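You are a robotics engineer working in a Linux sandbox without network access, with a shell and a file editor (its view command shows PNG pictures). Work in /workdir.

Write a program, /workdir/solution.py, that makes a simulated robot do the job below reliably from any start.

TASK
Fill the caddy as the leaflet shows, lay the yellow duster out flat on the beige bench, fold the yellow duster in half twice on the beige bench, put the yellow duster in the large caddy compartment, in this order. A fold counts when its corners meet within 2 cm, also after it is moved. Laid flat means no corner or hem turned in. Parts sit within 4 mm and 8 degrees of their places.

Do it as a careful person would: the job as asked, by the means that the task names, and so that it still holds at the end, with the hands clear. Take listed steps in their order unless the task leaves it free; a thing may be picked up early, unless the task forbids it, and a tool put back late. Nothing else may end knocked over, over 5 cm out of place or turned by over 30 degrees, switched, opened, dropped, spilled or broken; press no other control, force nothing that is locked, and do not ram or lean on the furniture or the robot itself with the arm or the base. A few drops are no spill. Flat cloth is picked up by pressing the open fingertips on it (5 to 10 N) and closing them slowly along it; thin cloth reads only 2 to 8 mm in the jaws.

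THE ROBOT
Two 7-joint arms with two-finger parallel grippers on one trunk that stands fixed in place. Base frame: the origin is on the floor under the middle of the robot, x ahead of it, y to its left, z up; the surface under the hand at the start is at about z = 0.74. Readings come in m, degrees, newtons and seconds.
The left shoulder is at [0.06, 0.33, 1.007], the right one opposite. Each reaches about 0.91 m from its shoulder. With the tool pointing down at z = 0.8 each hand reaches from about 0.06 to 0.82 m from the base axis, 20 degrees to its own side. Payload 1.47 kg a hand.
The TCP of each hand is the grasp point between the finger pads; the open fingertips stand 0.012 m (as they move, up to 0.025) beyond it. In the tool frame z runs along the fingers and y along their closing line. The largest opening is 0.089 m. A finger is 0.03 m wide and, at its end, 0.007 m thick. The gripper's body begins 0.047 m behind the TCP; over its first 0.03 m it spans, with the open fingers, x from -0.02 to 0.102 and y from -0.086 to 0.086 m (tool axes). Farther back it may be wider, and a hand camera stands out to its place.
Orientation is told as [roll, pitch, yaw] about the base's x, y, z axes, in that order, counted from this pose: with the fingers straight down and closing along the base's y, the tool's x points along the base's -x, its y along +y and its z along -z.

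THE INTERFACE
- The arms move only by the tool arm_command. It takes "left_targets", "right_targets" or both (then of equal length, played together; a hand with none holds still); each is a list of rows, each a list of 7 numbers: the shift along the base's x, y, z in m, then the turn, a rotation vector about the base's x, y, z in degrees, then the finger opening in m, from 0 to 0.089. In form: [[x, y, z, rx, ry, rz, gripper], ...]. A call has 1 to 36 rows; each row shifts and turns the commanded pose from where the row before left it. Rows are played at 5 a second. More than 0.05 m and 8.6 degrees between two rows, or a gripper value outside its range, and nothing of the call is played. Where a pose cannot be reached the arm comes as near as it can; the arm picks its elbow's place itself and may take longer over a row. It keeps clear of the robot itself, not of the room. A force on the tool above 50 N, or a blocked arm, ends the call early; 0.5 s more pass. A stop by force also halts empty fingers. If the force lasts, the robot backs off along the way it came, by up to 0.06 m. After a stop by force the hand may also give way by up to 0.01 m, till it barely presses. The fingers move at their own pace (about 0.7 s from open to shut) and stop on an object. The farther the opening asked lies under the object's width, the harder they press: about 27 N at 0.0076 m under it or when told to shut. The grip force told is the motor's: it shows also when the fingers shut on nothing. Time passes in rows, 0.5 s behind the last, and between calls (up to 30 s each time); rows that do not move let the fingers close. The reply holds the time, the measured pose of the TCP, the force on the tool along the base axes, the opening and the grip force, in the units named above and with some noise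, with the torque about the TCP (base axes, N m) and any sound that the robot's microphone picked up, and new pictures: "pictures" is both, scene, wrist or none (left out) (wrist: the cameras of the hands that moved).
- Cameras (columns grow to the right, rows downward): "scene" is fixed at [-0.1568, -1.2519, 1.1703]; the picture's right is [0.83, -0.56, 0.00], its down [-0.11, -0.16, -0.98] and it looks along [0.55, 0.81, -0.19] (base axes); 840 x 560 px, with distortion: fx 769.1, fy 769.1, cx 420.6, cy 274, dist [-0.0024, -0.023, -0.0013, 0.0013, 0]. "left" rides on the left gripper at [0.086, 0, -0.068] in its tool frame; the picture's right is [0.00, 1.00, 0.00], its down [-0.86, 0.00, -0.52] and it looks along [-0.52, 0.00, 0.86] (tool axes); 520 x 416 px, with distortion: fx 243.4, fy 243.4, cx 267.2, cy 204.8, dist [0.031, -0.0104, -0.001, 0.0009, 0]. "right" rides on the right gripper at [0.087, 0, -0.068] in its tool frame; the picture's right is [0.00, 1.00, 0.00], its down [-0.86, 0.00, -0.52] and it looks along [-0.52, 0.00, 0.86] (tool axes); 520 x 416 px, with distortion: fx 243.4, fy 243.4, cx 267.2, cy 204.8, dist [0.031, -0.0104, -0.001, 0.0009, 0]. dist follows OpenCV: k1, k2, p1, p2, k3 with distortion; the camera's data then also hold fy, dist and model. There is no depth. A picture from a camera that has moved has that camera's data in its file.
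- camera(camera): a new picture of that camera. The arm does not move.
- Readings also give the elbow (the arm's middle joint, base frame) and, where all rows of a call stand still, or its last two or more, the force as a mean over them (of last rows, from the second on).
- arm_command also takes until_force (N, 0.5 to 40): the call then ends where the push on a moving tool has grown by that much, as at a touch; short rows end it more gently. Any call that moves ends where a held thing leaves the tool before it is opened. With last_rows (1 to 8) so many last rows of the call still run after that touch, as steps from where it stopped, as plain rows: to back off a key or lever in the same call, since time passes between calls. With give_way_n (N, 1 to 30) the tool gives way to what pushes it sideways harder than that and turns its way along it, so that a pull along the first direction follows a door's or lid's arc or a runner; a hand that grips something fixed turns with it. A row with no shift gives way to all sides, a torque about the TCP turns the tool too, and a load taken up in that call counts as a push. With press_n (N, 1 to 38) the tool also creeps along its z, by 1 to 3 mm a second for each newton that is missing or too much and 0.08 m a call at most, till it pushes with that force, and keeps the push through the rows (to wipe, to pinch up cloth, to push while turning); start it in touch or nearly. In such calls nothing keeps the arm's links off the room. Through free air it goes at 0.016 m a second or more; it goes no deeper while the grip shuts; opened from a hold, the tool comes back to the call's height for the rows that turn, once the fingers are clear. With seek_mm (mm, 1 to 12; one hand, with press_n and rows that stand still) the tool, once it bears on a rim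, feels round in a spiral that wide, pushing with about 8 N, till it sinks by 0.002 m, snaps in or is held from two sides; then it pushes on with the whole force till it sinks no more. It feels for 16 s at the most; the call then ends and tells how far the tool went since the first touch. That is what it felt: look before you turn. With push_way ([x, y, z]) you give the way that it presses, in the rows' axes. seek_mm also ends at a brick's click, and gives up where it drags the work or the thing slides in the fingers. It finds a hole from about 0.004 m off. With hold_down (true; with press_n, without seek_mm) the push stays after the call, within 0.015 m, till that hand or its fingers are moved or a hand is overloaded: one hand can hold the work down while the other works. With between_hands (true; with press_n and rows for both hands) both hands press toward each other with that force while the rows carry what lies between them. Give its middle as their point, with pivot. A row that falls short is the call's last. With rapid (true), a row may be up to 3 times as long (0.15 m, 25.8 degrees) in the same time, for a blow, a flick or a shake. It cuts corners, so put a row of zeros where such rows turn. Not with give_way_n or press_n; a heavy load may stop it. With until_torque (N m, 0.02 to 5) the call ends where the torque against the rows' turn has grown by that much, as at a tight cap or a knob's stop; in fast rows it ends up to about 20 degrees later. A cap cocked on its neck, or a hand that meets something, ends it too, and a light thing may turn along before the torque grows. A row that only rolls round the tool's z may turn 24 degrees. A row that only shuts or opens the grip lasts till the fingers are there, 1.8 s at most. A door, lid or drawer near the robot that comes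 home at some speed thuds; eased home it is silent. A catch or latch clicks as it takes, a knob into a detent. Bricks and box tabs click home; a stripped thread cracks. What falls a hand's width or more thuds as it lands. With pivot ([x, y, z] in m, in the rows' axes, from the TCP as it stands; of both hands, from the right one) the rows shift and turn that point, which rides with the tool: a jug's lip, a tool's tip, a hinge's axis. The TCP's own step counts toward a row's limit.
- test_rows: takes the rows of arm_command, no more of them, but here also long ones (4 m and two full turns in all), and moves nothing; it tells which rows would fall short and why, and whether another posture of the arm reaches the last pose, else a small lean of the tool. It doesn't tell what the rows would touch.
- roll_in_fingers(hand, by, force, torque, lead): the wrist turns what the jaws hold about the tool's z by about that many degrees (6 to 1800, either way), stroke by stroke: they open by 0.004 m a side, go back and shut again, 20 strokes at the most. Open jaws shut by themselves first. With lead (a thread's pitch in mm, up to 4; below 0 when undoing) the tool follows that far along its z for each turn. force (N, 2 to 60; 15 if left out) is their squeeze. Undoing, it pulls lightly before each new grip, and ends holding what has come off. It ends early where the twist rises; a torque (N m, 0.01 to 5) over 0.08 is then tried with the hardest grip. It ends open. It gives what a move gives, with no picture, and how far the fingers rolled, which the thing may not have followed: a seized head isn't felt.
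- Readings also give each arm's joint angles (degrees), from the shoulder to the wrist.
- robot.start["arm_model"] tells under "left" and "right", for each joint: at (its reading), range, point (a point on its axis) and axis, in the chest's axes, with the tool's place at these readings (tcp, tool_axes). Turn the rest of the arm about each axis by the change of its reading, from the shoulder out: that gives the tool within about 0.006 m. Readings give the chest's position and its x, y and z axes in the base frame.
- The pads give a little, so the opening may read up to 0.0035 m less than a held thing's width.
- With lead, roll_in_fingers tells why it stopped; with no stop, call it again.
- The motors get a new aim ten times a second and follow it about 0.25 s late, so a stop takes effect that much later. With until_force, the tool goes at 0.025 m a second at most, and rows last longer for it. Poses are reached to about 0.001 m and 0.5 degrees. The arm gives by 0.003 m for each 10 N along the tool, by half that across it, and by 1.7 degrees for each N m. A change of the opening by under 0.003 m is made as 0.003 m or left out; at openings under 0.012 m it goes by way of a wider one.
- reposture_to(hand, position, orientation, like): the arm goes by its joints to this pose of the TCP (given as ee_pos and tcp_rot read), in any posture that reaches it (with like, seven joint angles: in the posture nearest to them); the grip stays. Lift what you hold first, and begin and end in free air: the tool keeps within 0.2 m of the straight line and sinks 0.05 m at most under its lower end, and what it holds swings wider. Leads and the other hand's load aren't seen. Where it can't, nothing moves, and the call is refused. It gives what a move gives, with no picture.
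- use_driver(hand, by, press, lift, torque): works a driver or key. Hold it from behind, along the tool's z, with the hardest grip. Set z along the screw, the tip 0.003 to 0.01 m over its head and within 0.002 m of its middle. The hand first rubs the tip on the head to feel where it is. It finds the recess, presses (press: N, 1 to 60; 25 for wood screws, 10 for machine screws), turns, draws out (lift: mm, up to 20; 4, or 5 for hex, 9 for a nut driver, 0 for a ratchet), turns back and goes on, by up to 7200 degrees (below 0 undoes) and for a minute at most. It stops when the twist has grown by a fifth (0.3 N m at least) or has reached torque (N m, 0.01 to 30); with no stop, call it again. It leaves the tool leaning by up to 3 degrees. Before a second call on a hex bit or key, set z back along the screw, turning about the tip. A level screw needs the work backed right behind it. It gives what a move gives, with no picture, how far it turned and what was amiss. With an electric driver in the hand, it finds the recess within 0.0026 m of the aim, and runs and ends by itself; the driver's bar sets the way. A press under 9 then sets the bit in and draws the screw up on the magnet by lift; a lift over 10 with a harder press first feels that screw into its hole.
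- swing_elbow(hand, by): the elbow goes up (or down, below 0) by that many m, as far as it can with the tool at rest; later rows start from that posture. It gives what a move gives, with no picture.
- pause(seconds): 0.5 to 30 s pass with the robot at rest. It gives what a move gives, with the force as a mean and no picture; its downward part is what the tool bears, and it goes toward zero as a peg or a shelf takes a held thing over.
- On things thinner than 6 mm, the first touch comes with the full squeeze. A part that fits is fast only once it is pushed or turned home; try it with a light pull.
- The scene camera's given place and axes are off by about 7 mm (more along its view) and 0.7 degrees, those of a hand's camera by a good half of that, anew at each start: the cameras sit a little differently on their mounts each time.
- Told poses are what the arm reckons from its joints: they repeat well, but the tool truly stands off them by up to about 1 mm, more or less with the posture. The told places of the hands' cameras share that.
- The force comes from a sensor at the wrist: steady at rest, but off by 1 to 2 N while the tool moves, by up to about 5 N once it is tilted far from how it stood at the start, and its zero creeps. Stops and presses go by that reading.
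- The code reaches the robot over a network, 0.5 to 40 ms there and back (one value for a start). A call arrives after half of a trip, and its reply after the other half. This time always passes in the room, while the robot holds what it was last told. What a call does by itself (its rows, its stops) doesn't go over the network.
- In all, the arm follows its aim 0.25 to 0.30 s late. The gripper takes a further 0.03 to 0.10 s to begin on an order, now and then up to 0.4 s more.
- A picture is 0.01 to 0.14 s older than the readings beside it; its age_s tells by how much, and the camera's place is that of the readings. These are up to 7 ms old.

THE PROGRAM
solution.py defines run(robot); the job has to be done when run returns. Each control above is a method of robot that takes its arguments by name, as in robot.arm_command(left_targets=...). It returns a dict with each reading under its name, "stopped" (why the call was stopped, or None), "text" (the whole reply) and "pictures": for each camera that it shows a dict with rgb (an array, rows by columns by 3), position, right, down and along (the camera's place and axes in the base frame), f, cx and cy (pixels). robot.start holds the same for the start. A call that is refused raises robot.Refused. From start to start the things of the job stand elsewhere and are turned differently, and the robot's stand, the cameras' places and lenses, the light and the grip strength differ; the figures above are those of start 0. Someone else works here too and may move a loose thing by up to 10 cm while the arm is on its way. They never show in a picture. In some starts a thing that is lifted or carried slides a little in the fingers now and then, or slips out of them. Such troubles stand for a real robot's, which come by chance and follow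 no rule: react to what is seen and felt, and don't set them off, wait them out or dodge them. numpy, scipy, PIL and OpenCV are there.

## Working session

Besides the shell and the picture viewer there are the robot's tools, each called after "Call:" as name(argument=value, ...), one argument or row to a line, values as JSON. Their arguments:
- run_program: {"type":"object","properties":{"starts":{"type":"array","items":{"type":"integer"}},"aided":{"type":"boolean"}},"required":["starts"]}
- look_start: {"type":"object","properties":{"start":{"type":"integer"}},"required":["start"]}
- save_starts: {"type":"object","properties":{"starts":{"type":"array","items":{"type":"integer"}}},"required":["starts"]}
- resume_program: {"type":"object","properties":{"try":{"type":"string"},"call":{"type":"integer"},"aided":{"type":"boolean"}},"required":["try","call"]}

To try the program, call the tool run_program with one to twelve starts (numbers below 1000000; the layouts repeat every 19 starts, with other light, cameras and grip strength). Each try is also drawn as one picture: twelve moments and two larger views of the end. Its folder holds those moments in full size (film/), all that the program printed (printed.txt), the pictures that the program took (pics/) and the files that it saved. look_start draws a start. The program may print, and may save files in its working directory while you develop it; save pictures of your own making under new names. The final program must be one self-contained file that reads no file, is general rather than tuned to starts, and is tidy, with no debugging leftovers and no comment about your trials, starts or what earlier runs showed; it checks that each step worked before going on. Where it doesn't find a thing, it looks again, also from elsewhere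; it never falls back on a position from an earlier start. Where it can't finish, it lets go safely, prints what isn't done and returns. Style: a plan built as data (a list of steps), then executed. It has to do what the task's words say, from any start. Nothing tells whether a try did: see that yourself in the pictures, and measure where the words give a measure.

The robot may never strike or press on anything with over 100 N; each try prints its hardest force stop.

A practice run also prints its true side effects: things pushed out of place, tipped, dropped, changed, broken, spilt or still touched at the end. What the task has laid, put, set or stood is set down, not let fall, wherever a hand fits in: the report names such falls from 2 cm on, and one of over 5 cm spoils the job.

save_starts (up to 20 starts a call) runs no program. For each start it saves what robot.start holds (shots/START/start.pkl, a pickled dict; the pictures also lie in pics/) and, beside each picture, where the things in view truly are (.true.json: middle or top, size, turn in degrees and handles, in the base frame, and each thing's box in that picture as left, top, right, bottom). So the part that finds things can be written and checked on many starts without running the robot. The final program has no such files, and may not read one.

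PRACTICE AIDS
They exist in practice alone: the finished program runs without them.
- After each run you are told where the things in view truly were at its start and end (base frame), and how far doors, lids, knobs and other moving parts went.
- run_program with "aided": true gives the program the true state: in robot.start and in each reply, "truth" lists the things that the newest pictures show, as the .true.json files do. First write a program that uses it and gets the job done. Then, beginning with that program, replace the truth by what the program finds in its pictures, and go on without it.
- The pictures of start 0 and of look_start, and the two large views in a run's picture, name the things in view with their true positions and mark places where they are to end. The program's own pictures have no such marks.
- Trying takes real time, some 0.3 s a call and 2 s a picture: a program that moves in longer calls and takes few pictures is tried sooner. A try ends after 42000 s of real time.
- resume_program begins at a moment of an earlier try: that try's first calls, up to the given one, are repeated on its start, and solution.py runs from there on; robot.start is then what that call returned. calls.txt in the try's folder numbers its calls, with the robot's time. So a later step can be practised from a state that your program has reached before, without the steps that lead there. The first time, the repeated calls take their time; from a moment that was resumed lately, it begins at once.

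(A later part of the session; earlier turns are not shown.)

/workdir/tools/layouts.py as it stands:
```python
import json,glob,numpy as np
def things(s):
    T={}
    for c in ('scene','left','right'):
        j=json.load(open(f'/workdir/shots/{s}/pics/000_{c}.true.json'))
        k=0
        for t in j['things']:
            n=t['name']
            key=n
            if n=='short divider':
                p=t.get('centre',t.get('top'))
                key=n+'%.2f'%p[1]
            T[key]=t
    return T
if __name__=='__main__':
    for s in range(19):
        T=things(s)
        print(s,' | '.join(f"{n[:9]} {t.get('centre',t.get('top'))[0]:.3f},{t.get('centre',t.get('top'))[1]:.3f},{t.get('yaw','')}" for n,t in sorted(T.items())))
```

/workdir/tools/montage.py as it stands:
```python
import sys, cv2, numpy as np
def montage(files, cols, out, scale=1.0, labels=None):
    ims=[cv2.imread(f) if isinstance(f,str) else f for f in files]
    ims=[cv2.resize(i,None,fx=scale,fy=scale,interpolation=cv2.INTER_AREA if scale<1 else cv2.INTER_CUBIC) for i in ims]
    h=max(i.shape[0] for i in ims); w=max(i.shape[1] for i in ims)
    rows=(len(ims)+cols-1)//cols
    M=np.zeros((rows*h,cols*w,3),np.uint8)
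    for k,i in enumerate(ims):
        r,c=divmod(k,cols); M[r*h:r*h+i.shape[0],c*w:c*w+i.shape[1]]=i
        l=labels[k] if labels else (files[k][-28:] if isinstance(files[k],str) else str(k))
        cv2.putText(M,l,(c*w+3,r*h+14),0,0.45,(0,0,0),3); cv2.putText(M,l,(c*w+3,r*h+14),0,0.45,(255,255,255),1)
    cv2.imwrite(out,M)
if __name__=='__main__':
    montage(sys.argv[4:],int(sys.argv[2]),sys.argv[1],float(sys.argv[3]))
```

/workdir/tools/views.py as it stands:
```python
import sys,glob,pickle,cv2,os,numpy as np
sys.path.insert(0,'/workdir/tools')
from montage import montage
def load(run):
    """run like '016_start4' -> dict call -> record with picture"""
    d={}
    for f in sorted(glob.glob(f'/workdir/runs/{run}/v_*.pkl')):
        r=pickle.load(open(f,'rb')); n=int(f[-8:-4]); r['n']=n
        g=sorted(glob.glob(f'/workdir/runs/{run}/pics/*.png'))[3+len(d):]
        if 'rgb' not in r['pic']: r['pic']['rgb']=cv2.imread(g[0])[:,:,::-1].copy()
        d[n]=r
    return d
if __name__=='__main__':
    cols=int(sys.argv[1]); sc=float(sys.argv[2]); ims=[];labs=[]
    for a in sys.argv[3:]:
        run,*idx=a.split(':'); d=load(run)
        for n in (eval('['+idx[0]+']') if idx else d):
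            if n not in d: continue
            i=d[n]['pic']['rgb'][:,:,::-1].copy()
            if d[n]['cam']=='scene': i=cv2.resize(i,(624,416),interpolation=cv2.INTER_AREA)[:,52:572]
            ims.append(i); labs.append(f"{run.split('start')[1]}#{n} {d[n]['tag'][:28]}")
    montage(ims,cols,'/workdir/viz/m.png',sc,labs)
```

```bash
cd /workdir && cat src/60_caddy.py
```

```text
# ---------------------------------------------------------------- filling the caddy

SLOT_SIDEWAYS = (0.0008, -0.0008, 0.0016, -0.0016, 0.0025, -0.0025)
SLOT_LENGTHWISE = (0.0022, -0.0022, 0.0045, -0.0045, 0.0)
MEETING_FROM_EDGE, MEETING_AXES = vec(0.19, 0.02, 1.01), tool(-90, -45)


class Packer:
    """Moves the kit's parts with the left hand."""

    def __init__(self, hands, scene):
        self.hands = hands
        self.scene = scene
        self.shunned, self.doubted, self.drags = None, None, 0

    def fit(self, part):
        """Brings the part to its place in the caddy and checks it there."""
        scene, corrections = self.scene, 0
        for _ in range(24):
            missing, lie = self.missing_before(part), scene.fallen.get(part)
            try:
                if not lie and part not in scene.where:
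                    scene.hunt(part)
                elif missing and not (lie and scene.in_caddy(lie.middle)):
                    self.fit(missing[0])
                elif lie:
                    self.rescue(part)
                elif not self.placed(part):
                    self.move(part)
                elif self.sits_right(part, corrections):
                    return
                else:
                    corrections += 1
                    (self.correct if part in LOOSE and corrections % 4 else self.move)(part)
            except Lost as lost:
                print(f"Looking again: {lost}.")
                self.hands.let_go(LEFT)
                scene.forget(part)
        raise Trouble(f"the {part.name} is not in its place")

    def review(self):
        """Checks that the loose parts are still in their places; puts right what is not, and checks again."""
        self.hands.rise_and_open(LEFT)
        for _ in range(2):
            views = self.views_of(CLEANER)
            astray = [part for part in LOOSE if not (self.measure(part, views) and self.within(part, 0.0027, 6))]
            if not astray:
                return
            for part in astray:
                self.fit(part)

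    def within(self, part, distance, angle):
        miss = self.scene.home(part).sees(self.scene.where[part])
        return norm(miss.centre) < distance and abs(wrap(miss.yaw, 180 if part in DIVIDERS else 360)) < angle

    def placed(self, part):
        return part in self.scene.where and self.within(part, 0.015, 25)

    def missing_before(self, part):
        return [earlier for earlier in KIT[:KIT.index(part)] if not self.placed(earlier)]

    def views_of(self, part):
        """Pictures of a part's place in the caddy from three sides, by which the caddy is found anew."""
        target = at(self.scene.home(part).centre, BENCH + 0.06)
        out = self.hands.arm[LEFT].outward(target)
        views = self.scene.close_ups(target, (60 - out, 180, 300 - out))
        self.scene.measure_caddy(views)
        return views

    def measure(self, part, views):
        """Measures how the part stands at about its last known place; tells whether it does."""
        scene = self.scene
        if part not in scene.where or not scene.follow(part, views, 8):
            return False
        pose = scene.where[part]
        if part.shape.round:
            yaw, strength = label_yaw(part.shape, scene.uncovered(views, pose.centre, part), pose)
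            log('label',round(strength,2))  #DEV
            pose.yaw = yaw if strength > 0.2 else pose.yaw
        log('SITS',part.name,scene.home(part).sees(pose),'true',terr(part,tpose('caddy').then(part.home)))  #DEV
        return True

    def sits_right(self, part, corrections):
        if not self.measure(part, self.views_of(part)):
            raise Lost(f"the {part.name} does not stand where it was put")
        ease = 1.8 if part in DIVIDERS else min(1 + 0.25 * corrections, 1.5)
        return self.within(part, 0.0018 * ease, 4 * ease)

    def choose(self, part):
        scene = self.scene
        return choose_grip(self.hands, part, scene.where[part], part.turned_to(scene.home(part)), scene.obstacles(part))

    def move(self, part):
        """Takes a standing part and puts it in its place. One that cannot be taken so is treated as fallen."""
        hands, scene = self.hands, self.scene
        views = scene.read_label(part) if part.shape.round else []
        choice = self.choose(part)
        if choice is None:
            pose = scene.where.pop(part)
            scene.fallen[part] = Lie(pose.world(part.shape.middle), pose.axes, part.shape.middle)
            return
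        grip, goal, lift = choice
        log('PLAN',part.name,scene.where[part],goal,lift,grip.point,yaw_and_lean(grip.axes))  #DEV
        self.take(part, grip, lift, views)
        tin(hands,part,grip,'lifted')  #DEV
        hands.travel(LEFT, *grip.on(goal, lift))
        self.put(part, grip, scene.caddy.sees(goal), lift)

    def take(self, part, grip, lift, views):
        """Takes a standing part, after looks on the way down; where they were wrong before, it goes by the search."""
        hands, scene = self.hands, self.scene
        planned = scene.where[part]
        found_again = self.doubted and norm(self.doubted.centre - planned.centre) < 0.003
        if hands.posture(LEFT, *grip.on(planned, 0.05), OPEN) is None:
            hands.grip([LEFT], grip.jaws.approach)
        hands.come_down_to(LEFT, *grip.on(planned, 0.12))
        for up in (0.12, 0.05):
            hands.go(LEFT, Aim(*grip.on(scene.where[part], up)), Aim())
            view = hands.look(LEFT)
            if not scene.follow(part, [view]) or norm(scene.where[part].centre - planned.centre) > 0.008:
                self.doubted = scene.where[part] = planned
                if not found_again:
                    raise Lost(f"the {part.name} is not where it was")
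        if views:
            scene.follow(part, [view, *views])
        pose = scene.where[part]
        hands.grip([LEFT], grip.jaws.approach, 4)
        if part in DIVIDERS and room_for(grip, pose, scene.caddy.world(CADDY.body)) < 0.003:
            self.lower(grip, pose, [(0.023, 0.002)], 3.0)
            for opening in (0.024, 0.034, grip.jaws.approach):
                hands.grip([LEFT], opening)
        self.close_on(part, grip, pose)
        self.lift_off(part, grip, pose, lift)

    def close_on(self, part, grip, pose):
        if self.lower(grip, pose, [(0.0, 0.004)], 3.0) > 0.004:
            raise Lost(f"the fingers do not get down round the {part.name}")
        self.hands.grip([LEFT], grip.jaws.shut, 4)
        tin(self.hands,part,grip,'gripped')  #DEV

    def lift_off(self, part, grip, pose, lift):
        """Lifts the part, unless it is so thick or so heavy that the fingers must hold something else."""
        hands, start = self.hands, self.hands.aim[LEFT].place
        self.scene.forget(part)
        unloaded = min(hands.force(LEFT)[2], 0.0)
        free = not self.too_thick(grip) and hands.shift(LEFT, UP * 0.03, step=0.005, until_force=10.0)
        log('LOAD',part.name,round(unloaded-hands.force(LEFT)[2],1),hands.force(LEFT)[2])  #DEV
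        if hands.holds(LEFT) and (not free or unloaded - hands.force(LEFT)[2] > (5.0 if part.shape.round else 2.0)):
            hands.go(LEFT, Aim(start), step=0.005)
            hands.grip([LEFT], grip.jaws.approach)
            raise Lost(f"the {part.name} is stuck")
        hands.go(LEFT, Aim(*grip.on(pose, lift)))
        self.check_hold(part, grip)

    def too_thick(self, grip, hand=LEFT):
        return self.hands.holds(hand) and self.hands.width(hand) > grip.jaws.width + 0.005

    def check_hold(self, part, grip, hand=LEFT):
        if self.too_thick(grip, hand):
            self.hands.let_go(hand)
        if not self.hands.holds(hand):
            log('LOST',part.name,self.hands.place(hand),self.hands.width(hand),self.hands.squeeze(hand))  #DEV
            raise Lost(f"the {part.name} is not in the hand")

    def lower(self, grip, pose, stages, force):
        """Lowers the tool through the stages (height, step a row) until it touches; tells its height over the pose."""
        place, axes = grip.on(pose)
        heights = [self.hands.aim[LEFT].place[2] - place[2]]
        self.hands.go(LEFT, Aim(place + UP * heights[0], axes))
        for height, step in stages:
            heights += list(np.linspace(heights[-1], height, max(math.ceil((heights[-1] - height) / step), 0) + 1)[1:])
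        self.hands.go(LEFT, *[Aim(place + UP * height) for height in heights], until_force=force)
        return self.hands.place(LEFT)[2] - place[2]

    def slot_in(self, part, grip, inside):
        """Feels for the slot: first lengthwise past the caddy's rim, then sideways between the ribs."""
        hands, goal = self.hands, self.scene.caddy.then(inside)
        ribs = 0.043 if part is LONG else 0.021
        if part is not LONG:
            off_wall = self.scene.caddy.then(replace(inside, y=inside.y + 0.002))
            self.lower(grip, off_wall, [(0.04, 0.003), (0.034, 0.005)], 2.0)
        sideways, lengthwise, offset = list(SLOT_SIDEWAYS), list(SLOT_LENGTHWISE), Pose(0, 0, 0)
        while True:
            height = self.lower(grip, goal.then(offset), [(ribs + 0.007, 0.002), (ribs - 0.004, 0.0008)], 2.0)
            if not hands.reading["stopped"]:
                height = self.lower(grip, goal.then(offset), [(0.01, 0.003), (-0.005, 0.0015)], 4.0)
                if height > 0.004:
                    height = self.lower(grip, goal.then(offset), [(0.0, 0.001)], 10.0)
            log('DOWN',part.name,offset,round(height,4),hands.reading['left_torque'])  #DEV
            self.check_hold(part, grip)
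            if height < 0.016:
                return True
            hands.shift(LEFT, UP * max(ribs + 0.004 - height, 0.007 if height > 0.041 else 0.004))
            if height > max(ribs + 0.0025, 0.041) and lengthwise:
                offset.y = lengthwise.pop(0)
            elif sideways:
                offset.x = sideways.pop(0)
            else:
                return False

    def sight_caddy(self, part, grip, inside, lift):
        """Finds the caddy anew from above the part's place, with the part in the hand."""
        hands = self.hands
        hands.go(LEFT, Aim(*grip.on(self.scene.caddy.then(inside), lift)), Aim())
        held = grip.holding(part.shape.body, hands.place(LEFT), hands.axes(LEFT))
        return self.scene.find_caddy([hands.look(LEFT).without([held])])

    def sink(self, part, grip, inside):
        """Lowers the part into its place; tells whether it got down there."""
        goal = self.scene.caddy.then(inside)
        self.hands.go(LEFT, Aim(*grip.on(goal, 0.09)), Aim(*grip.on(goal, 0.068)))
        self.check_hold(part, grip)
        if part in DIVIDERS:
            return self.slot_in(part, grip, inside)
        return self.lower(grip, goal, [(0.016, 0.005), (-0.005, 0.0015)], 2.0) < 0.035

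    def put(self, part, grip, inside, lift):
        self.check_hold(part, grip)
        seen = any(self.sight_caddy(part, grip, inside, height) for height in (min(lift, 0.1), 0.15))
        if seen and self.sink(part, grip, inside):
            self.release(part, grip, self.scene.caddy.then(inside))
        else:
            tin(self.hands,part,grip,'blocked')  #DEV
            self.lift_off(part, grip, self.scene.caddy.then(inside), 0.12)
            self.set_aside(part, grip)

    def release(self, part, grip, goal):
        hands = self.hands
        tin(hands,part,grip,'down')  #DEV
        self.check_hold(part, grip)
        hands.grip([LEFT], grip.jaws.width + (0.005 if part is PAD else 0.01))
        hands.shift(LEFT, UP * 0.04, step=0.02)
        hands.go(LEFT, Aim(*grip.on(goal, 0.12), OPEN))
        self.scene.where[part] = goal

    def correct(self, part):
        """Shifts a loose part that stands nearly right, without lifting it out."""
        choice = self.choose(part)
        if choice is None:
            return
        (grip, goal, _), start = choice, self.scene.where[part]
        self.hands.come_down_to(LEFT, *grip.on(start, 0.06))
        self.hands.grip([LEFT], grip.jaws.approach, 4)
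        self.close_on(part, grip, start)
        self.hands.go(LEFT, Aim(*grip.on(start, 0.005)), Aim(*grip.on(goal, 0.005)), step=0.003, spin=4.0)
        self.lower(grip, goal, [(-0.005, 0.001)], 2.0)
        self.release(part, grip, goal)

    def rescue(self, part):
        """Brings a fallen part a move nearer to standing on a free spot."""
        lie, plans = self.scene.fallen[part], Rescue(self.hands, self.scene, part, self.shunned)
        move, self.shunned = plans.first_move(lie), None
        if move is None:
            return self.make_room(part, lie, plans)
        grip, goal, lift = move
        self.shunned = grip.jaws
        log('RESCUE',part.name,grip.jaws,grip.point,yaw_and_lean(grip.on(lie)[1]),goal and (goal.middle,yaw_and_lean(grip.on(goal)[1])),lift)  #DEV
        if not self.reach_for(grip, lie, 0.007 * (grip.jaws is EDGES)):
            raise Lost(f"the fingers do not get down round the {part.name}")
        self.close_on_fallen(grip)
        tin(self.hands,part,grip,'gripped')  #DEV
        stance, upright = stance_of(part.shape, lie, 25)
        if stance == 0 and part in DIVIDERS:
            lie = replace(lie.shifted(UP * 0.002), axes=upright)
            self.hands.go(LEFT, Aim(*grip.on(lie)), step=0.003, spin=3.0)
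        self.lift_off(part, grip, lie, lift or 0.09)
        self.shunned = None
        tin(self.hands,part,grip,'lifted')  #DEV
        if goal is None:
            return self.put_from_edges(part, grip)
        self.hands.travel(LEFT, *grip.on(goal, lift))
        self.set_down(part, grip, goal)

    def close_on_fallen(self, grip):
        """Shuts the fingers clear of the ground; if they catch what a divider lies on, they try a little higher."""
        hands = self.hands
        if hands.reading["stopped"]:
            growth = tip_length(grip.jaws.width) - tip_length(grip.jaws.approach)
            hands.shift(LEFT, (0.001 - growth) * hands.axes(LEFT)[:, 2])
        for _ in range(7):
            hands.grip([LEFT], grip.jaws.shut, 4)
            if grip.jaws is not EDGES or not self.too_thick(grip):
                return
            hands.grip([LEFT], grip.jaws.approach + 0.003)
            hands.shift(LEFT, UP * 0.0015)

    def make_room(self, part, lie, plans):
        """Draws a part to where it has more room, or takes out a divider that hems it in."""
        scene, drag = self.scene, plans.push_along(lie) or plans.freeing_drag(lie)
        hemmed_in = part in DIVIDERS and scene.in_caddy(lie.middle) and scene.caddy.local(lie.middle)[1] < LONG.home.y
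        for neighbour in filter(self.placed, DIVIDERS[::-1]) if hemmed_in and not drag else ():
            choice = self.choose(neighbour)
            if choice:
                log('CLEAR',neighbour.name)  #DEV
                self.take(neighbour, choice[0], choice[2], [])
                return self.set_aside(neighbour, choice[0])
        drag, self.drags = drag or plans.roomiest_drag(lie), self.drags + 1
        if drag is None or self.drags > 8:
            raise Trouble(f"the {part.name} lies where it cannot be taken")
        self.drag(part, lie, *drag)

    def reach_for(self, grip, lie, beyond):
        """Goes to the grip along the tool's axis, and so much beyond, or to a touch; tells whether it got near."""
        hands, (place, axes) = self.hands, grip.on(lie)
        hands.rise(LEFT)
        hands.grip([LEFT], grip.jaws.approach, 4)
        hands.come_down_to(LEFT, place - 0.05 * axes[:, 2], axes)
        ways = np.concatenate([np.arange(-0.046, -0.015, 0.004), np.linspace(-0.015, beyond, 20)])
        hands.go(LEFT, *[Aim(place + way * axes[:, 2]) for way in ways], until_force=2.5)
        short = (place - hands.place(LEFT)) @ axes[:, 2]
        log('REACH',round(short,4),hands.reading['stopped'])  #DEV
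        if short > 0.009:
            hands.go(LEFT, Aim(place - 0.05 * axes[:, 2]), step=0.01)
        return short <= 0.009

    def drag(self, part, lie, touch, shift, from_behind=False):
        """Draws or pushes a part along with the shut fingertips. Where a divider sticks, its edges are shunned."""
        hands = self.hands
        log('DRAG',part.name,shift,yaw_and_lean(touch.on(lie)[1]))  #DEV
        if self.reach_for(touch, lie, 0.0 if from_behind else 0.022):
            guard = {"until_force": 3.0} if from_behind else {"press_n": 2.0, "push_way": [0, 0, -1]}
            hands.shift(LEFT, shift, step=0.004, **guard)
            hands.shift(LEFT, UP * 0.04, step=0.01)
        hands.rise_and_open(LEFT)
        self.scene.study(part, lie.middle + shift)
        if part in self.scene.fallen and norm(self.scene.fallen[part].middle - lie.middle) < 0.004:
            self.shunned = EDGES

    def put_from_edges(self, part, edges):
        """Brings a divider that is held by its edges to its place, or sets it aside if its turn has not come."""
        home = self.scene.home(part)
        choice = choose_grip(self.hands, part, home, [home], self.scene.obstacles(part),
                             lambda grip: overhangs(part.shape, grip)[1] > 0.057)
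        if choice is None:
            raise Trouble(f"the place of the {part.name} cannot be reached")
        faces, _, lift = choice
        self.hand_over(part, edges, faces)
        if self.missing_before(part):
            return self.set_aside(part, faces)
        self.hands.come_down_to(LEFT, *faces.on(home, lift))
        self.put(part, faces, part.home, lift)

    def hand_over(self, part, edges, faces):
        """The right hand takes a divider by its end and turns it cut corners down, and the left changes its grip."""
        hands, shape, (toward, _, deeper) = self.hands, part.shape, MEETING_AXES.T
        meeting = MEETING_FROM_EDGE + AHEAD * self.scene.edge
        near_end, far_end = (meeting + way * shape.body[:, 1].max() * toward for way in (1, -1))
        hold, flat = far_end - (tip_length(FACES.width) - 0.018) * toward, turn(toward * -90) @ tool(90, -45)
        hands.come_down_to(LEFT, *edges.on(Lie(meeting, MEETING_AXES @ np.round(edges.axes).T, shape.middle)))
        self.check_hold(part, edges)
        try:
            hands.grip([RIGHT], 0.04)
            hands.come_down_to(RIGHT, hold - 0.06 * toward, flat)
            hands.go(RIGHT, Aim(hold), step=0.004, until_force=3.0)
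            hands.grip([RIGHT], 0.0, 4)
            self.check_hold(part, faces, RIGHT)
            hands.grip([LEFT], EDGES.approach + 0.006)
            hands.shift(LEFT, -0.05 * hands.axes(LEFT)[:, 2], step=0.015)
            hands.go(LEFT, Aim(near_end - 0.05 * toward - 0.07 * deeper, MEETING_AXES), Aim())
            beyond, side = read_end(hands.look(LEFT), near_end, MEETING_AXES)
            upright = MEETING_AXES @ tool(yaw_and_lean(faces.axes)[0]).T
            place, axes = faces.on(Lie(meeting + beyond * toward, upright, shape.middle))
            hands.move({RIGHT: [Aim(hold, turn(toward * 90 * side) @ flat)],
                        LEFT: [Aim(place - 0.05 * axes[:, 2], axes, 0.03)]})
            hands.go(LEFT, Aim(place), step=0.004, until_force=3.0)
            hands.grip([LEFT], 0.0, 4)
            if hands.holds(LEFT):
                hands.grip([RIGHT], 0.03)
            hands.shift(RIGHT, -0.07 * toward, step=0.015)
        finally:
            hands.let_go(RIGHT)
            hands.park(RIGHT)
        self.check_hold(part, faces)
        tin(hands,part,faces,'handed')  #DEV

    def set_aside(self, part, grip):
        """Stands the part in the hand on a free spot, to be taken anew from there."""
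        goal = Rescue(self.hands, self.scene, part).stand_for(grip)
        log('ASIDE',part.name,goal.middle,yaw_and_lean(grip.on(goal)[1]))  #DEV
        self.hands.come_down_to(LEFT, *grip.on(goal, 0.09))
        self.set_down(part, grip, goal)

    def set_down(self, part, grip, goal):
        """Sets the part down on a free spot. A divider first settles on its edge between the loosened fingers."""
        hands = self.hands
        self.check_hold(part, grip)
        self.lower(grip, goal, [(0.03, 0.005), (-0.015, 0.0015)], 2.0)
        tin(hands,part,grip,'down')  #DEV
        self.check_hold(part, grip)
        for opening in (0.007, 0.0, 0.007) if part in DIVIDERS else ():
            hands.grip([LEFT], opening)
        hands.grip([LEFT], grip.jaws.approach, 4)
        hands.shift(LEFT, -0.05 * hands.axes(LEFT)[:, 2], step=0.01)
        hands.rise_and_open(LEFT)
        self.scene.study(part, goal.middle)
```

```bash
cd /workdir && cat src/50_scene.py; cat tools/dr.sh; cat tools/rl.sh
```

```text
# ---------------------------------------------------------------- keeping track of the kit

class Scene:
    """Where the caddy, the rack and the parts stand or lie, as last seen by the left hand's camera."""

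    def __init__(self, hands):
        self.hands = hands
        self.caddy = self.rack = None
        self.where, self.fallen = {}, {}
        self.cloth = np.zeros((0, 3))

    @property
    def edge(self):
        """The x of the bench's near edge."""
        return self.rack.x - RACK_FROM_EDGE

    def edge_gap(self, points):
        """How far the points lie within the bench's near edge and left end."""
        return np.minimum(points[:, 0] - self.edge, self.rack.y + RACK_FROM_END - points[:, 1])

    def bench(self, step):
        """Points on the bench between its near edge and the leaflet."""
        return self.rack.world(grid((0.065, RACK_FROM_END - 0.48), (0.195, 0.48), step, BENCH))

    def in_caddy(self, points):
        return np.all(abs(self.caddy.local(points)[..., :2]) < CADDY_HALF, -1)

    def ground(self, point):
        """The point on the bench or on the caddy's floor under the given one."""
        return at(point, CADDY_FLOOR if self.in_caddy(point) else BENCH)

    def home(self, part):
        return self.caddy.then(part.home)

    def slot(self, part):
        """The pose of a divider in the rack."""
        return self.rack.then(RACK_PLACES[DIVIDERS.index(part)])

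    def forget(self, part):
        self.where.pop(part, None)
        self.fallen.pop(part, None)

    def bodies(self, skip):
        return [pose.world(part.shape.body) for part, pose in {**self.where, **self.fallen}.items() if part is not skip]

    def obstacles(self, skip=None):
        return np.concatenate([self.rack.world(LEAFLET), self.rack.world(RACK_BODY), self.caddy.world(CADDY.body),
                               *self.bodies(skip)])

    def free_spots(self, obstacles):
        """The roomiest places on the bench and in the large compartment that are well within reach."""
        spots, chosen = self.bench(0.01).reshape(-1, 3), []
        room = np.minimum(cKDTree(obstacles[:, :2]).query(spots[:, :2])[0], self.edge_gap(spots) + 0.01)
        reach = np.linalg.norm((spots - SHOULDER[LEFT])[:, :2], axis=1)
        merit = np.minimum(room, 0.09) - 0.2 * np.maximum(abs(reach - 0.45) - 0.1, 0) - 0.02 * reach
        merit[(room < 0.04) | self.in_caddy(spots) & (self.caddy.local(spots)[:, 1] < 0)] = -1
        while len(chosen) < 6 and merit.max() > -1:
            chosen.append(self.ground(spots[merit.argmax()]))
            merit[np.linalg.norm(spots - chosen[-1], axis=1) < 0.07] = -1
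        return chosen

    def note_cloth(self, views):
        """Notes where the duster may be: all of the bench beside the caddy that looks yellow or is not seen."""
        points = self.bench(0.012).reshape(-1, 3)
        yellow, count = level_map(views, lambda view: yellowness(view, points), points)
        points = points[((yellow > 0.45) | (count == 0)) & (self.rack.local(points)[:, 1] < -0.17)]
        self.cloth = np.concatenate([points + UP * height for height in (0.005, 0.02, 0.035)])

    def uncovered(self, views, spot=None, skip=None):
        """The views without the loose parts that stand nearer to the camera than the spot."""
        return [view.without([pose.world(part.shape.body) for part, pose in {**self.where, **self.fallen}.items()
                              if part in LOOSE and part is not skip and
                              (spot is None or norm((pose.centre - view.eye)[:2]) < norm((spot - view.eye)[:2]))])
                for view in views]

    def find_caddy(self, views):
        """Finds the caddy where it was, or else by its colour; what stands in it goes along."""
        views = self.uncovered(views)
        pose, support = fit_outline(CADDY, views, self.caddy, 5) if self.caddy else (None, 0)
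        rough = support < 0.9 and search(CADDY, views, (0.6, 0.35), (0.3, 0.45))
        if rough:
            fits = [fit_outline(CADDY, views, rough.then(Pose(0, y, 0)), 14) for y in np.linspace(-0.08, 0.08, 9)]
            pose, support = max((pose, support), *fits, key=lambda fit: fit[1] + 0.05 * (fit[0] is pose))
        log('caddy',len(views),round(support,2))  #DEV
        if support < (0.7 if self.caddy else 0.4):
            return False
        self.where.update({part: pose.then(self.caddy.sees(its_pose))
                           for part, its_pose in self.where.items() if self.in_caddy(its_pose.centre)})
        self.caddy = pose
        return True

    def measure_caddy(self, views):
        """Finds the caddy, and refines its pose by its foot too: the rim hardly shows against an outer wall."""
        if self.find_caddy(views):
            self.caddy, _ = fit_outline(CADDY_AND_FOOT, self.uncovered(views), self.caddy, 3)

    def calibrate(self, views):
        """Learns how the camera sits on the hand: from the caddy's rim, then from its foot as well."""
        for shape, reach in ((CADDY, 14), (CADDY_AND_FOOT, 3)):
            self.caddy, _ = fit_outline(shape, views, self.caddy, reach, slack=(0.004, 0.4))
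            log('calib',len(views),round(_,2))  #DEV

    def find_rack(self, views):
        self.rack = search_rack(views, (self.caddy.x - 0.16, self.caddy.y), (0.2, 0.3))
        if self.rack:
            self.hands.walls = vec(self.edge + BENCH_DEPTH, self.rack.y + RACK_FROM_END + 0.015)
            self.where.update((part, self.slot(part)) for part in DIVIDERS)
        return self.rack is not None

    def confirm(self, part, views, guesses, reach):
        """Notes the part's refined pose if it is seen standing at about one of the guesses."""
        fits = [fit_outline(part.shape, self.uncovered(views, pose.centre, part), pose, reach) for pose in guesses]
        pose, support = max(fits, key=lambda fit: fit[1])
        log('follow',part.name,len(views),round(support,2),pose,terr(part,pose))  #DEV
        if support > part.shape.least_support:
            self.where[part] = pose
        return support > part.shape.least_support

    def follow(self, part, views, reach=5):
        """Refines the part's pose if it is seen standing at about its last known place."""
        return self.confirm(part, views, [self.where[part]], reach)

    def find(self, part, views):
        """Searches the bench for a loose part that stands."""
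        if part is not PAD and PAD in self.where:
            views = [view.without([self.where[PAD].world(SPONGE.body)]) for view in views]
        pose = search(part.shape, views, (self.rack.x + 0.03, self.rack.y - 0.12), (0.2, 0.42))
        if pose is None:
            return False
        pose.lift = self.ground(pose.centre)[2] - BENCH
        pose, support = fit_outline(part.shape, views, pose, 5)
        if support > 0.4:
            self.where[part] = white_side_back(views, pose) if part is PAD else pose
        return support > 0.4

    def locate(self, part, views, region):
        """How the part lies in the region, whichever way up; or None."""
        others = [self.rack.world(LEAFLET), self.caddy.world(CADDY_LABEL), *self.bodies(part)]
        views = [view.without(others) for view in views]
        return Locator(part.shape, views, self.caddy, self.bench(0.015).reshape(-1, 3)).find(region)

    def study(self, part, near, views=()):
        """Looks closely at a part near a point, and notes how it stands or lies; tells whether it is there."""
        self.forget(part)
        shape, views = part.shape, [*self.close_ups(near, (180, 100, 260, 30, 330)), *views]
        self.find_caddy(views)
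        lie = self.locate(part, views, grid(near, (0.08, 0.08), 0.004, BENCH))
        if lie is None:
            return False
        log('STUDY',part.name,tlie(part,lie))  #DEV
        heights = (self.ground(lie.middle)[2], RACK_TOP, *[CADDY_FLOOR] * (part in DIVIDERS))
        guesses = [replace(standing(shape, lie), lift=height - shape.foot) for height in heights]
        if stance_of(shape, lie, 7 if shape.round else 20)[0] == 0 and self.confirm(part, views, guesses, 8):
            return True
        stance, axes = stance_of(shape, lie, 7)
        rests = [resting(shape, axes, at(lie.middle, height)) for height in heights if stance is not None]
        self.fallen[part] = next((rest for rest in rests if abs(rest.middle[2] - lie.middle[2]) < 0.006), lie)
        return True

    def close_ups(self, target, wrists):
        """Pictures of the target from several sides, each given by its angle to the arm's outward direction."""
        out = self.hands.arm[LEFT].outward(target)
        views = [self.hands.look_at(LEFT, target, out + wrist, 35, 0.3) for wrist in wrists]
        return [view for view in views if view]

    def look_around(self):
        """Yields pictures of the caddy and the rack from all sides that the arm can get to."""
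        for x, y, z, wrist, pitch in ((-0.05, -0.22, 1.1, 80, 10), (-0.22, -0.15, 1.15, 60, 10),
                                      (0.03, 0, 1.05, 170, 10), (-0.18, 0, 1.2, 170, 31),
                                      (-0.05, 0.12, 1.08, 250, 10), (-0.22, 0.15, 1.15, 300, 10)):
            eye = at(self.caddy.centre + vec(x, y, 0), z)
            eye[1] = min(eye[1], self.hands.walls[1] - 0.05)
            axes = tool(self.hands.arm[LEFT].outward(eye) + wrist, pitch)
            if self.hands.posture(LEFT, eye - axes @ CAMERA_IN_TOOL, axes) is not None:
                yield self.hands.look_from(LEFT, eye - axes @ CAMERA_IN_TOOL, axes)

    def look_for_caddy(self):
        """Looks down from places high over the bench until the caddy is found; gives the last picture."""
        views = []
        for x, y in ((0.46, 0.33), (0.5, 0.1), (0.56, 0.3)):
            views.append(self.hands.look_from(LEFT, vec(x, y, 1.15), tool(180, CAMERA_TILT)))
            if self.find_caddy(views):
                return views[-1]
        raise Trouble("the caddy was not found")

    def survey(self):
        """Finds the caddy, the rack and the parts."""
        overview = self.look_for_caddy()
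        self.hands.balance(LEFT, overview, self.caddy.world(grid((-0.02, -0.22), (0.12, 0.05), 0.005, BENCH)))
        views = [self.hands.look(LEFT)]
        for view in self.look_around():
            views.append(view)
            if len(views) >= 3 and not self.rack:
                self.calibrate(views)
                self.find_rack(views)
        self.calibrate(views)
        views = [view.blank() for view in views]
        if not self.find_rack(views):
            raise Trouble("the rack with the dividers was not found")
        log('MOUNT',self.hands.mount[LEFT].tolist(),self.caddy,self.rack)  #DEV
        self.note_cloth(views)
        for part in [part for part in LOOSE if not self.find(part, views)]:
            self.hunt(part)

    def hunt(self, wanted):
        """Looks for a part from all sides, then farther off; other loose parts that have moved are found too."""
        self.hands.rise_and_open(LEFT)
        views = list(self.look_around())
        if not self.find_caddy(views):
            views.append(self.look_for_caddy())
        self.note_cloth(views)
        moved = [part for part in LOOSE if part in self.where and not self.follow(part, views)]
        for part in moved:
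            self.forget(part)
        slotted = wanted in DIVIDERS and self.confirm(wanted, views, [self.slot(wanted), self.home(wanted)], 4)
        for part in moved if slotted else [wanted, *moved]:
            for x, y in ((0, 0), (0, -0.42), (-0.04, 0.15)):
                if y:
                    views += self.close_ups(self.rack.world((x, y, BENCH)), (180, 90, 300))
                lie = self.locate(part, views, self.bench(0.006))
                if lie and self.study(part, lie.middle, views):
                    break
            else:
                raise Trouble(f"the {part.name} was not found")

    def read_label(self, part):
        """Walks round a bottle until an edge of its label shows well; gives the pictures taken."""
        views, out = [], self.hands.arm[LEFT].outward(self.where[part].centre)
        for wrist in (180, 90, 270, 30, 330, 135, 225):
            view = self.hands.look_at(LEFT, at(self.where[part].centre, BENCH + 0.07), out + wrist, 40, 0.3)
            if view and self.follow(part, [view], 8):
                views.append(view)
                self.follow(part, views)
                pose = self.where[part]
                pose.yaw, strength = label_yaw(part.shape, self.uncovered(views, pose.centre, part), pose)
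                if strength > 0.5 and len(views) > 1:
                    break
        if len(views) < 2:
            raise Lost(f"the {part.name} is not where it was")
        return views
#!/bin/bash
for d in /workdir/runs/$1_*; do grep -E '^(DROP|FAILED|FITTED|DRAG|RESCUE|CLEAR|ASIDE|LOST)' $d/log.txt | sed 's/ short divider//; s/ divider//' | awk -v r=${d##*start} '/^DROP/{printf "%s %s ", r, substr($0,6); next} /^FITTED/{print "ok", $NF; next} /^FAILED/{print substr($0,1,110); next} {printf "%s", substr($1,1,1)}'; done | tr -d '[]' | sed 's/\.0,/,/g'
#!/bin/bash
# rl.sh TRY : the rescue's story
grep -v '^  #' /workdir/runs/$1/log.txt | grep -vE '^(caddy|follow (sponge|cream|glass)|calib|MOUNT|LOAD|label)' | sed -E 's/ short divider//g; s/stopped in row.*/stop/; s/array//g; s/([0-9]\.[0-9]{3})[0-9]+/\1/g; s/  +/ /g; s/Jaws\(width=/J(/; s/, approach[^)]*//' | cut -c1-150
```

```bash
cd /workdir && cat src/00_head.py; cat src/90_plan.py
```

```text
"""Fill a cleaning caddy, then spread, fold and stow a duster, with two arms and their hand cameras."""
import copy
import math
from contextlib import suppress
from dataclasses import dataclass, replace
from functools import partial
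from itertools import pairwise, permutations, product
from typing import Callable

import cv2
import numpy as np
from scipy import ndimage
from scipy.optimize import least_squares
from scipy.spatial import ConvexHull, cKDTree
from scipy.spatial.transform import Rotation

LEFT, RIGHT = HANDS = ("left", "right")
SHOULDER = {LEFT: np.array([0.06, 0.33, 1.007]), RIGHT: np.array([0.06, -0.33, 1.007])}
TOOL_DOWN = np.diag([-1.0, 1.0, -1.0])
CAMERA_IN_TOOL = np.array([0.086, 0.0, -0.068])
CAMERA_TILT = 31.0
OPEN = 0.089
AHEAD, ACROSS, UP = np.eye(3)

BENCH, BENCH_DEPTH = 0.74, 0.6
BEIGE = np.array([1.08, 1.0, 0.82])
CADDY_HALF = np.array([0.103, 0.153])
CADDY_FLOOR = BENCH + 0.003
CADDY_RIM = BENCH + 0.05
CLEAR = BENCH + 0.21


class Trouble(Exception):
    """A step could not be done."""


class Lost(Trouble):
    """Something is not where it was thought to be, in the hand or on the bench."""


# ---------------------------------------------------------------- geometry

def vec(*values):
    return np.array(values, float)


def at(point, z):
    return vec(point[0], point[1], z)


def heading(degrees):
    return vec(math.cos(math.radians(degrees)), math.sin(math.radians(degrees)), 0.0)


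def bearing(vector):
    return math.degrees(math.atan2(vector[1], vector[0]))


def level(vector):
    """The horizontal unit vector along the given one."""
    return at(vector, 0.0) / max(math.hypot(vector[0], vector[1]), 1e-9)


def left_of(vector):
    return vec(-vector[1], vector[0], 0.0)


def norm(vector):
    return float(np.linalg.norm(vector))


def wrap(degrees, period=360.0):
    return (degrees + period / 2) % period - period / 2


def turn(vector):
    return Rotation.from_rotvec(vector, degrees=True).as_matrix()


def tool(yaw, pitch=0.0, roll=0.0):
    """The tool's axes; the camera is on the side opposite to the yaw's heading."""
    return Rotation.from_euler("xyz", [roll, pitch, yaw], degrees=True).as_matrix() @ TOOL_DOWN


def leaning(yaw, lean):
    return turn(at(lean, 0.0)) @ tool(yaw)


def yaw_and_lean(axes):
    back = -axes[:, 2]
    lean = level(np.cross(UP, back)) * math.degrees(math.atan2(math.hypot(back[0], back[1]), back[2]))
    return bearing(-(turn(-lean) @ axes)[:, 0]), lean


def tip_length(opening):
    """How far the fingertips stand beyond the TCP."""
    return math.sqrt(0.055 ** 2 - (opening / 2 - 0.009) ** 2) - 0.030


def box(xs, ys, zs):
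    return np.array([(x, y, z) for x in xs for y in ys for z in zs], float)


def rings(*profile, count=24):
    """Points on circles about the z axis, each given by its radius and its height over the bench."""
    return np.array([heading(angle) * radius + UP * (BENCH + height)
                     for radius, height in profile for angle in np.arange(count) * 360 / count])


def gripper_blocks(opening):
    """Blocks in the tool's frame that hold the pads, fingers, knuckles and links, the body, wrist and camera."""
    pad, finger, knuckle = opening / 2 + vec(0.007, 0.012, 0.032)
    link, tip = opening * 0.4 + 0.051, tip_length(opening)
    return np.array([[(-0.016, 0.016), (-pad, pad), (-0.02, tip)],
                     [(-0.016, 0.016), (-finger, finger), (-0.02, tip - 0.009)],
                     [(-0.016, 0.016), (-knuckle, knuckle), (-0.035, -0.01)],
                     [(-0.016, 0.016), (-link, link), (-0.1, -0.03)],
                     [(-0.03, 0.03), (-0.054, 0.054), (-0.1, -0.045)],
                     [(-0.053, 0.04), (-0.05, 0.05), (-0.2, -0.085)],
                     [(0.03, 0.108), (-0.013, 0.013), (-0.125, -0.058)]])


def finger_parts(opening):
    """The corners, in the tool's frame, of what the hand's camera sees of both fingers."""
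    parts = []
    for (xs, (_, outer), zs), inner in zip(gripper_blocks(opening), vec(0.5, 0.5, 0.5, 0.25) * opening):
        parts += [box(xs, (side * inner, side * outer), zs) for side in (-1, 1)]
    return parts


def gripper_corners(place, axes, opening):
    return np.concatenate([box(*block) for block in gripper_blocks(opening)]) @ axes.T + place


def gripper_gaps(place, axes, opening, points, first_block=0):
    """Each point's distance from the gripper."""
    blocks, local = gripper_blocks(opening)[first_block:], ((points - place) @ axes)[:, None]
    beyond = np.maximum(blocks[:, :, 0] - local, local - blocks[:, :, 1])
    return (np.linalg.norm(np.maximum(beyond, 0), axis=2) + np.minimum(beyond.max(2), 0)).min(1)


@dataclass
class Pose:
    """A place and a turn on the bench, or so much above it."""
    x: float
    y: float
    yaw: float
    lift: float = 0.0

    @property
    def centre(self):
        return vec(self.x, self.y, self.lift)

    @property
    def axes(self):
        return turn(UP * self.yaw)

    def world(self, points):
        return np.asarray(points, float) @ self.axes.T + self.centre

    def local(self, points):
        return (np.asarray(points, float) - self.centre) @ self.axes

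    def then(self, inner):
        """The pose on the bench of something given in this one's frame."""
        return Pose(*self.world(inner.centre)[:2], self.yaw + inner.yaw, self.lift + inner.lift)

    def sees(self, other):
        """The other pose in this one's frame."""
        x, y, lift = self.local(other.centre)
        return Pose(x, y, wrap(other.yaw - self.yaw), lift)


@dataclass
class Lie:
    """Any place and turn of a thing: where its own point `own` is, and its axes."""
    middle: np.ndarray
    axes: np.ndarray
    own: np.ndarray

    @property
    def centre(self):
        return at(self.middle, 0.0)

    def world(self, points):
        return (points - self.own) @ self.axes.T + self.middle

    def shifted(self, shift):
        return replace(self, middle=self.middle + shift)



# ---------------------------------------------------------------- the job

@dataclass
class Step:
    """One step of the job. Its action checks its own result; if that fails, the job goes back to the step named."""
    name: str
    action: Callable
    again_from: str = None


def make_plan(scene, packer, folder):
    survey, spread = "find the kit", "lay the duster out flat"
    return [Step(survey, scene.survey, again_from=survey),
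            *[Step(f"put the {part.name} in its place", partial(packer.fit, part)) for part in KIT],
            Step("check the filled caddy", packer.review),
            Step(spread, folder.spread, again_from=spread),
            Step("fold the duster in half", folder.halve, again_from=spread),
            Step("fold the duster in half again", folder.quarter, again_from=spread),
            Step("put the duster in the large compartment", folder.stow, again_from=spread),
            Step("check the caddy once more", packer.review)]


def execute(plan, retries=5):
    """Works through the plan; gives the steps that are not done."""
    names, index = [step.name for step in plan], 0
    while index < len(plan):
        try:
            log('STEP',names[index])  #DEV
            plan[index].action()
            index += 1
        except Trouble as trouble:
            print(f"Could not {names[index]}: {trouble}.")
            if plan[index].again_from is None or retries == 0:
                break
            index, retries = names.index(plan[index].again_from), retries - 1
    return names[index:]


def run(robot):
    hands = Hands(robot)
    scene = Scene(hands)
    hands.park(RIGHT)
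    undone = execute(make_plan(scene, Packer(hands, scene), Folder(hands, scene)))
    for hand in HANDS:
        with suppress(Trouble):
            hands.let_go(hand)
            hands.park(hand)
    print("Not done: " + "; ".join(undone) + "." if undone else "The job is done.")
```

```bash
cd /workdir && tools/dr.sh 132; ls runs | grep '^132' ; cat /tmp/feas.py | head -50; cat tools/lib.py | head -80
```

```text
627 long 0.8 (7, -55, 34, -8, 91) Rok 194
627 far 0.32 (-131, 67, 25, -90, 1), (-69, -100, 6, 101, 90) CADDDDDDDDFAILED far Trouble('the far short lies where it cannot be taken') 
629 long 0.49 (-10, -38, 29, -157, 90) Rok 192
ok 241
629 near 0.35 (-108, -3, 22, -91, 6), (35, -101, 26, -90, 1) FAILED near Trouble('the near short was not found') 
631 long 0.87 (-19, -25, 31, 2, 90) Rok 199
ok 249
631 near 0.6 (-6, -99, 22, -62, 88), (34, -102, 26, -89, 3) CCCRCCRok 822
ok 870
631 cream cleaner 0.5 (-69, 40, 29, 178, 90) RRRok 1237
631 glass spray 0.62 (105, -93, 77, -87, 65) DRRRok 1624
632 long 0.39 (-66, -21, 5, -94, 90) DDDDDDDDFAILED long Trouble('the long divider lies where it cannot be taken') 
ok 76
ok 126
635 near 0.34 (-106, -2, 22, -92, 0), (33, -101, 26, 90, 0) FAILED near Trouble('the near short was not found') 
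637 long 0.56 (-3, -36, 29, -162, 90) Rok 184
637 far 0.78 (-134, 44, 25, -90, 1), (34, -102, 26, -92, 0) ok 241
637 near 0.54 (-35, -118, 52, 106, 90), (35, -102, 26, -92, 0) RRok 475
637 sponge 0.28 (-165, -31, 29, -90, 90) RLDRok 775
637 cream cleaner 0.65 (-27, -128, 74, -91, 36) Rok 1012
637 glass spray 0.56 (89, -147, 72, 6, 88) RRok 1259
639 long 0.64 (1, -87, 5, 180, 90) Rok 185
639 far 0.66 (-141, 65, 25, -90, 1), (35, -101, 26, -90, 3) ok 243
639 near 0.49 (-32, 6, 5, 99, 90), (34, -102, 26, -90, 3) RLRok 468
ok 508
ok 573
ok 652
641 long 0.55 (-5, -16, 29, 176, 90) Rok 186
641 far 0.39 (-139, 66, 25, -90, 1), (2, -101, 5, 92, 90) Rok 346
641 near 0.43 (-72, 52, 5, 91, 90), (34, -101, 26, 91, 0) DDRok 594
641 sponge 0.82 (-67, -100, 34, -90, 0) ok 681
641 cream cleaner 0.42 (27, 30, 27, 63, 90) RRok 953
ok 1038
132_start627
132_start629
132_start631
132_start632
132_start635
132_start637
132_start639
132_start641
import sys; sys.path.insert(0,'tools')
from lib import *
import lib
class R: pass
for k in range(19):
    r=R(); r.start=pickle.load(open(f'shots/{k}/start.pkl','rb'))
    T=layout(k); H=Hands(r); S=Scene(H); F=Folder(H,S)
    S.caddy=tp(T['caddy']); L=T['long divider']['centre']; S.rack=Pose(L[0]+0.0175,L[1],0); H.walls = vec(S.edge + BENCH_DEPTH, S.rack.y + RACK_FROM_END + 0.015)
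    for p in KIT: S.where[p]=S.home(p)
    spot=F.work_spot(); out=[]
    for back in (0.025,0.04,0.055,0.07):
        way=((0.06, 0.16), (-back, 0.155), (-back, 0.095), (0.06, 0.085)), LAY_HALVED[1]
        end={h:Pinch(vec(S.edge+0.245,spot[1]+s*0.132,BENCH),-90*s) for h,s in zip(HANDS,(1,-1))}
        a=next((m for m in (0,4,8,12,16,24) if F.aims(F.laying(end,way),0.0,m)),None)
        way=((0.08, 0.298), (-back, 0.29), (-back, 0.2), (0.1, 0.17)),LAY_OPEN[1]
        b=next((m for m in (0,4,8,12,16,24,32) if F.aims(F.spreading(spot,{LEFT:-90,RIGHT:90},0.2,way),0.0,m)),None)
        out.append((a,b))
    print(k,round(S.edge,3),np.round(spot[:2],2),out)
import glob,sys,pickle,json
for _f in sorted(glob.glob('/workdir/src/*.py')): exec(compile(open(_f).read(),_f,'exec'))
sys.path.insert(0,'/workdir/tools')
from montage import montage
from views import load
from layouts import things as layout
np.set_printoptions(precision=4,suppress=True,linewidth=180)
def u8(rgb,gain=1.0): return np.clip(np.asarray(rgb)[...,::-1]*gain,0,255).astype(np.uint8).copy()
def show(ims,cols=3,scale=1.0,labs=None): montage(ims,cols,'/workdir/viz/m.png',scale,labs or [str(i) for i in range(len(ims))])
def mk(r,m,g=np.ones(3)):
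    h=r['cam']; rd=r['reading']; ro,pi,ya=rd[h+'_tcp_rot']
    return View(r["pic"],m,g,[f@tool(ya,pi,ro).T+np.array(rd[h+'_ee_pos']) for f in finger_parts(rd[h+'_grip_width'])])
def err(p,t): return f"({(p.x-t['centre'][0])*1000:.1f},{(p.y-t['centre'][1])*1000:.1f},{wrap(p.yaw-t['yaw']-90):.1f})" if p else None
def tp(t): return Pose(*t['centre'][:2],t['yaw']+90)
def history(run,names=None):
    """prints the changes of the true poses over a run"""
    last={}
    for n,r in load(run).items():
        k=0
        for t in r['truth'] or []:
            nm=t['name']
            if nm=='short divider': nm+=str(k); k+=1
            if 'centre' not in t or nm in('yellow duster',) or (names and nm not in names): continue
            v=(t['centre'],t.get('yaw'),t.get('tilt'))
            if last.get(nm)!=v: print(n,r['tag'][:24],nm,*v)
            last[nm]=v
def log(*a): pass
terr=tlie=lambda *a:''
def rawview(run,n,m,g=np.ones(3),w=OPEN):
    """View of camera call n of a try of the final build"""
    ns=[int(l.split()[0]) for l in open(f'/workdir/runs/{run}/calls.txt') if 'camera' in l]
    f=[f for f in sorted(glob.glob(f'/workdir/runs/{run}/pics/*.png'),key=lambda f:int(f.split('/')[-1].split('_')[0])) if '/000_' not in f][ns.index(n)]
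    p=json.load(open(f[:-4]+'.json')); p={k:np.array(v) if isinstance(v,list) else v for k,v in p.items()}; p['rgb']=cv2.imread(f)[...,::-1].copy()
    A=np.column_stack([p[k] for k in('right','down','along')])@np.array([[0,1,0],[-.857,0,-.515],[-.515,0,.857]])
    return View(p,m,g,[q@A.T+p['position']-A@CAMERA_IN_TOOL for q in finger_parts(w)])
```

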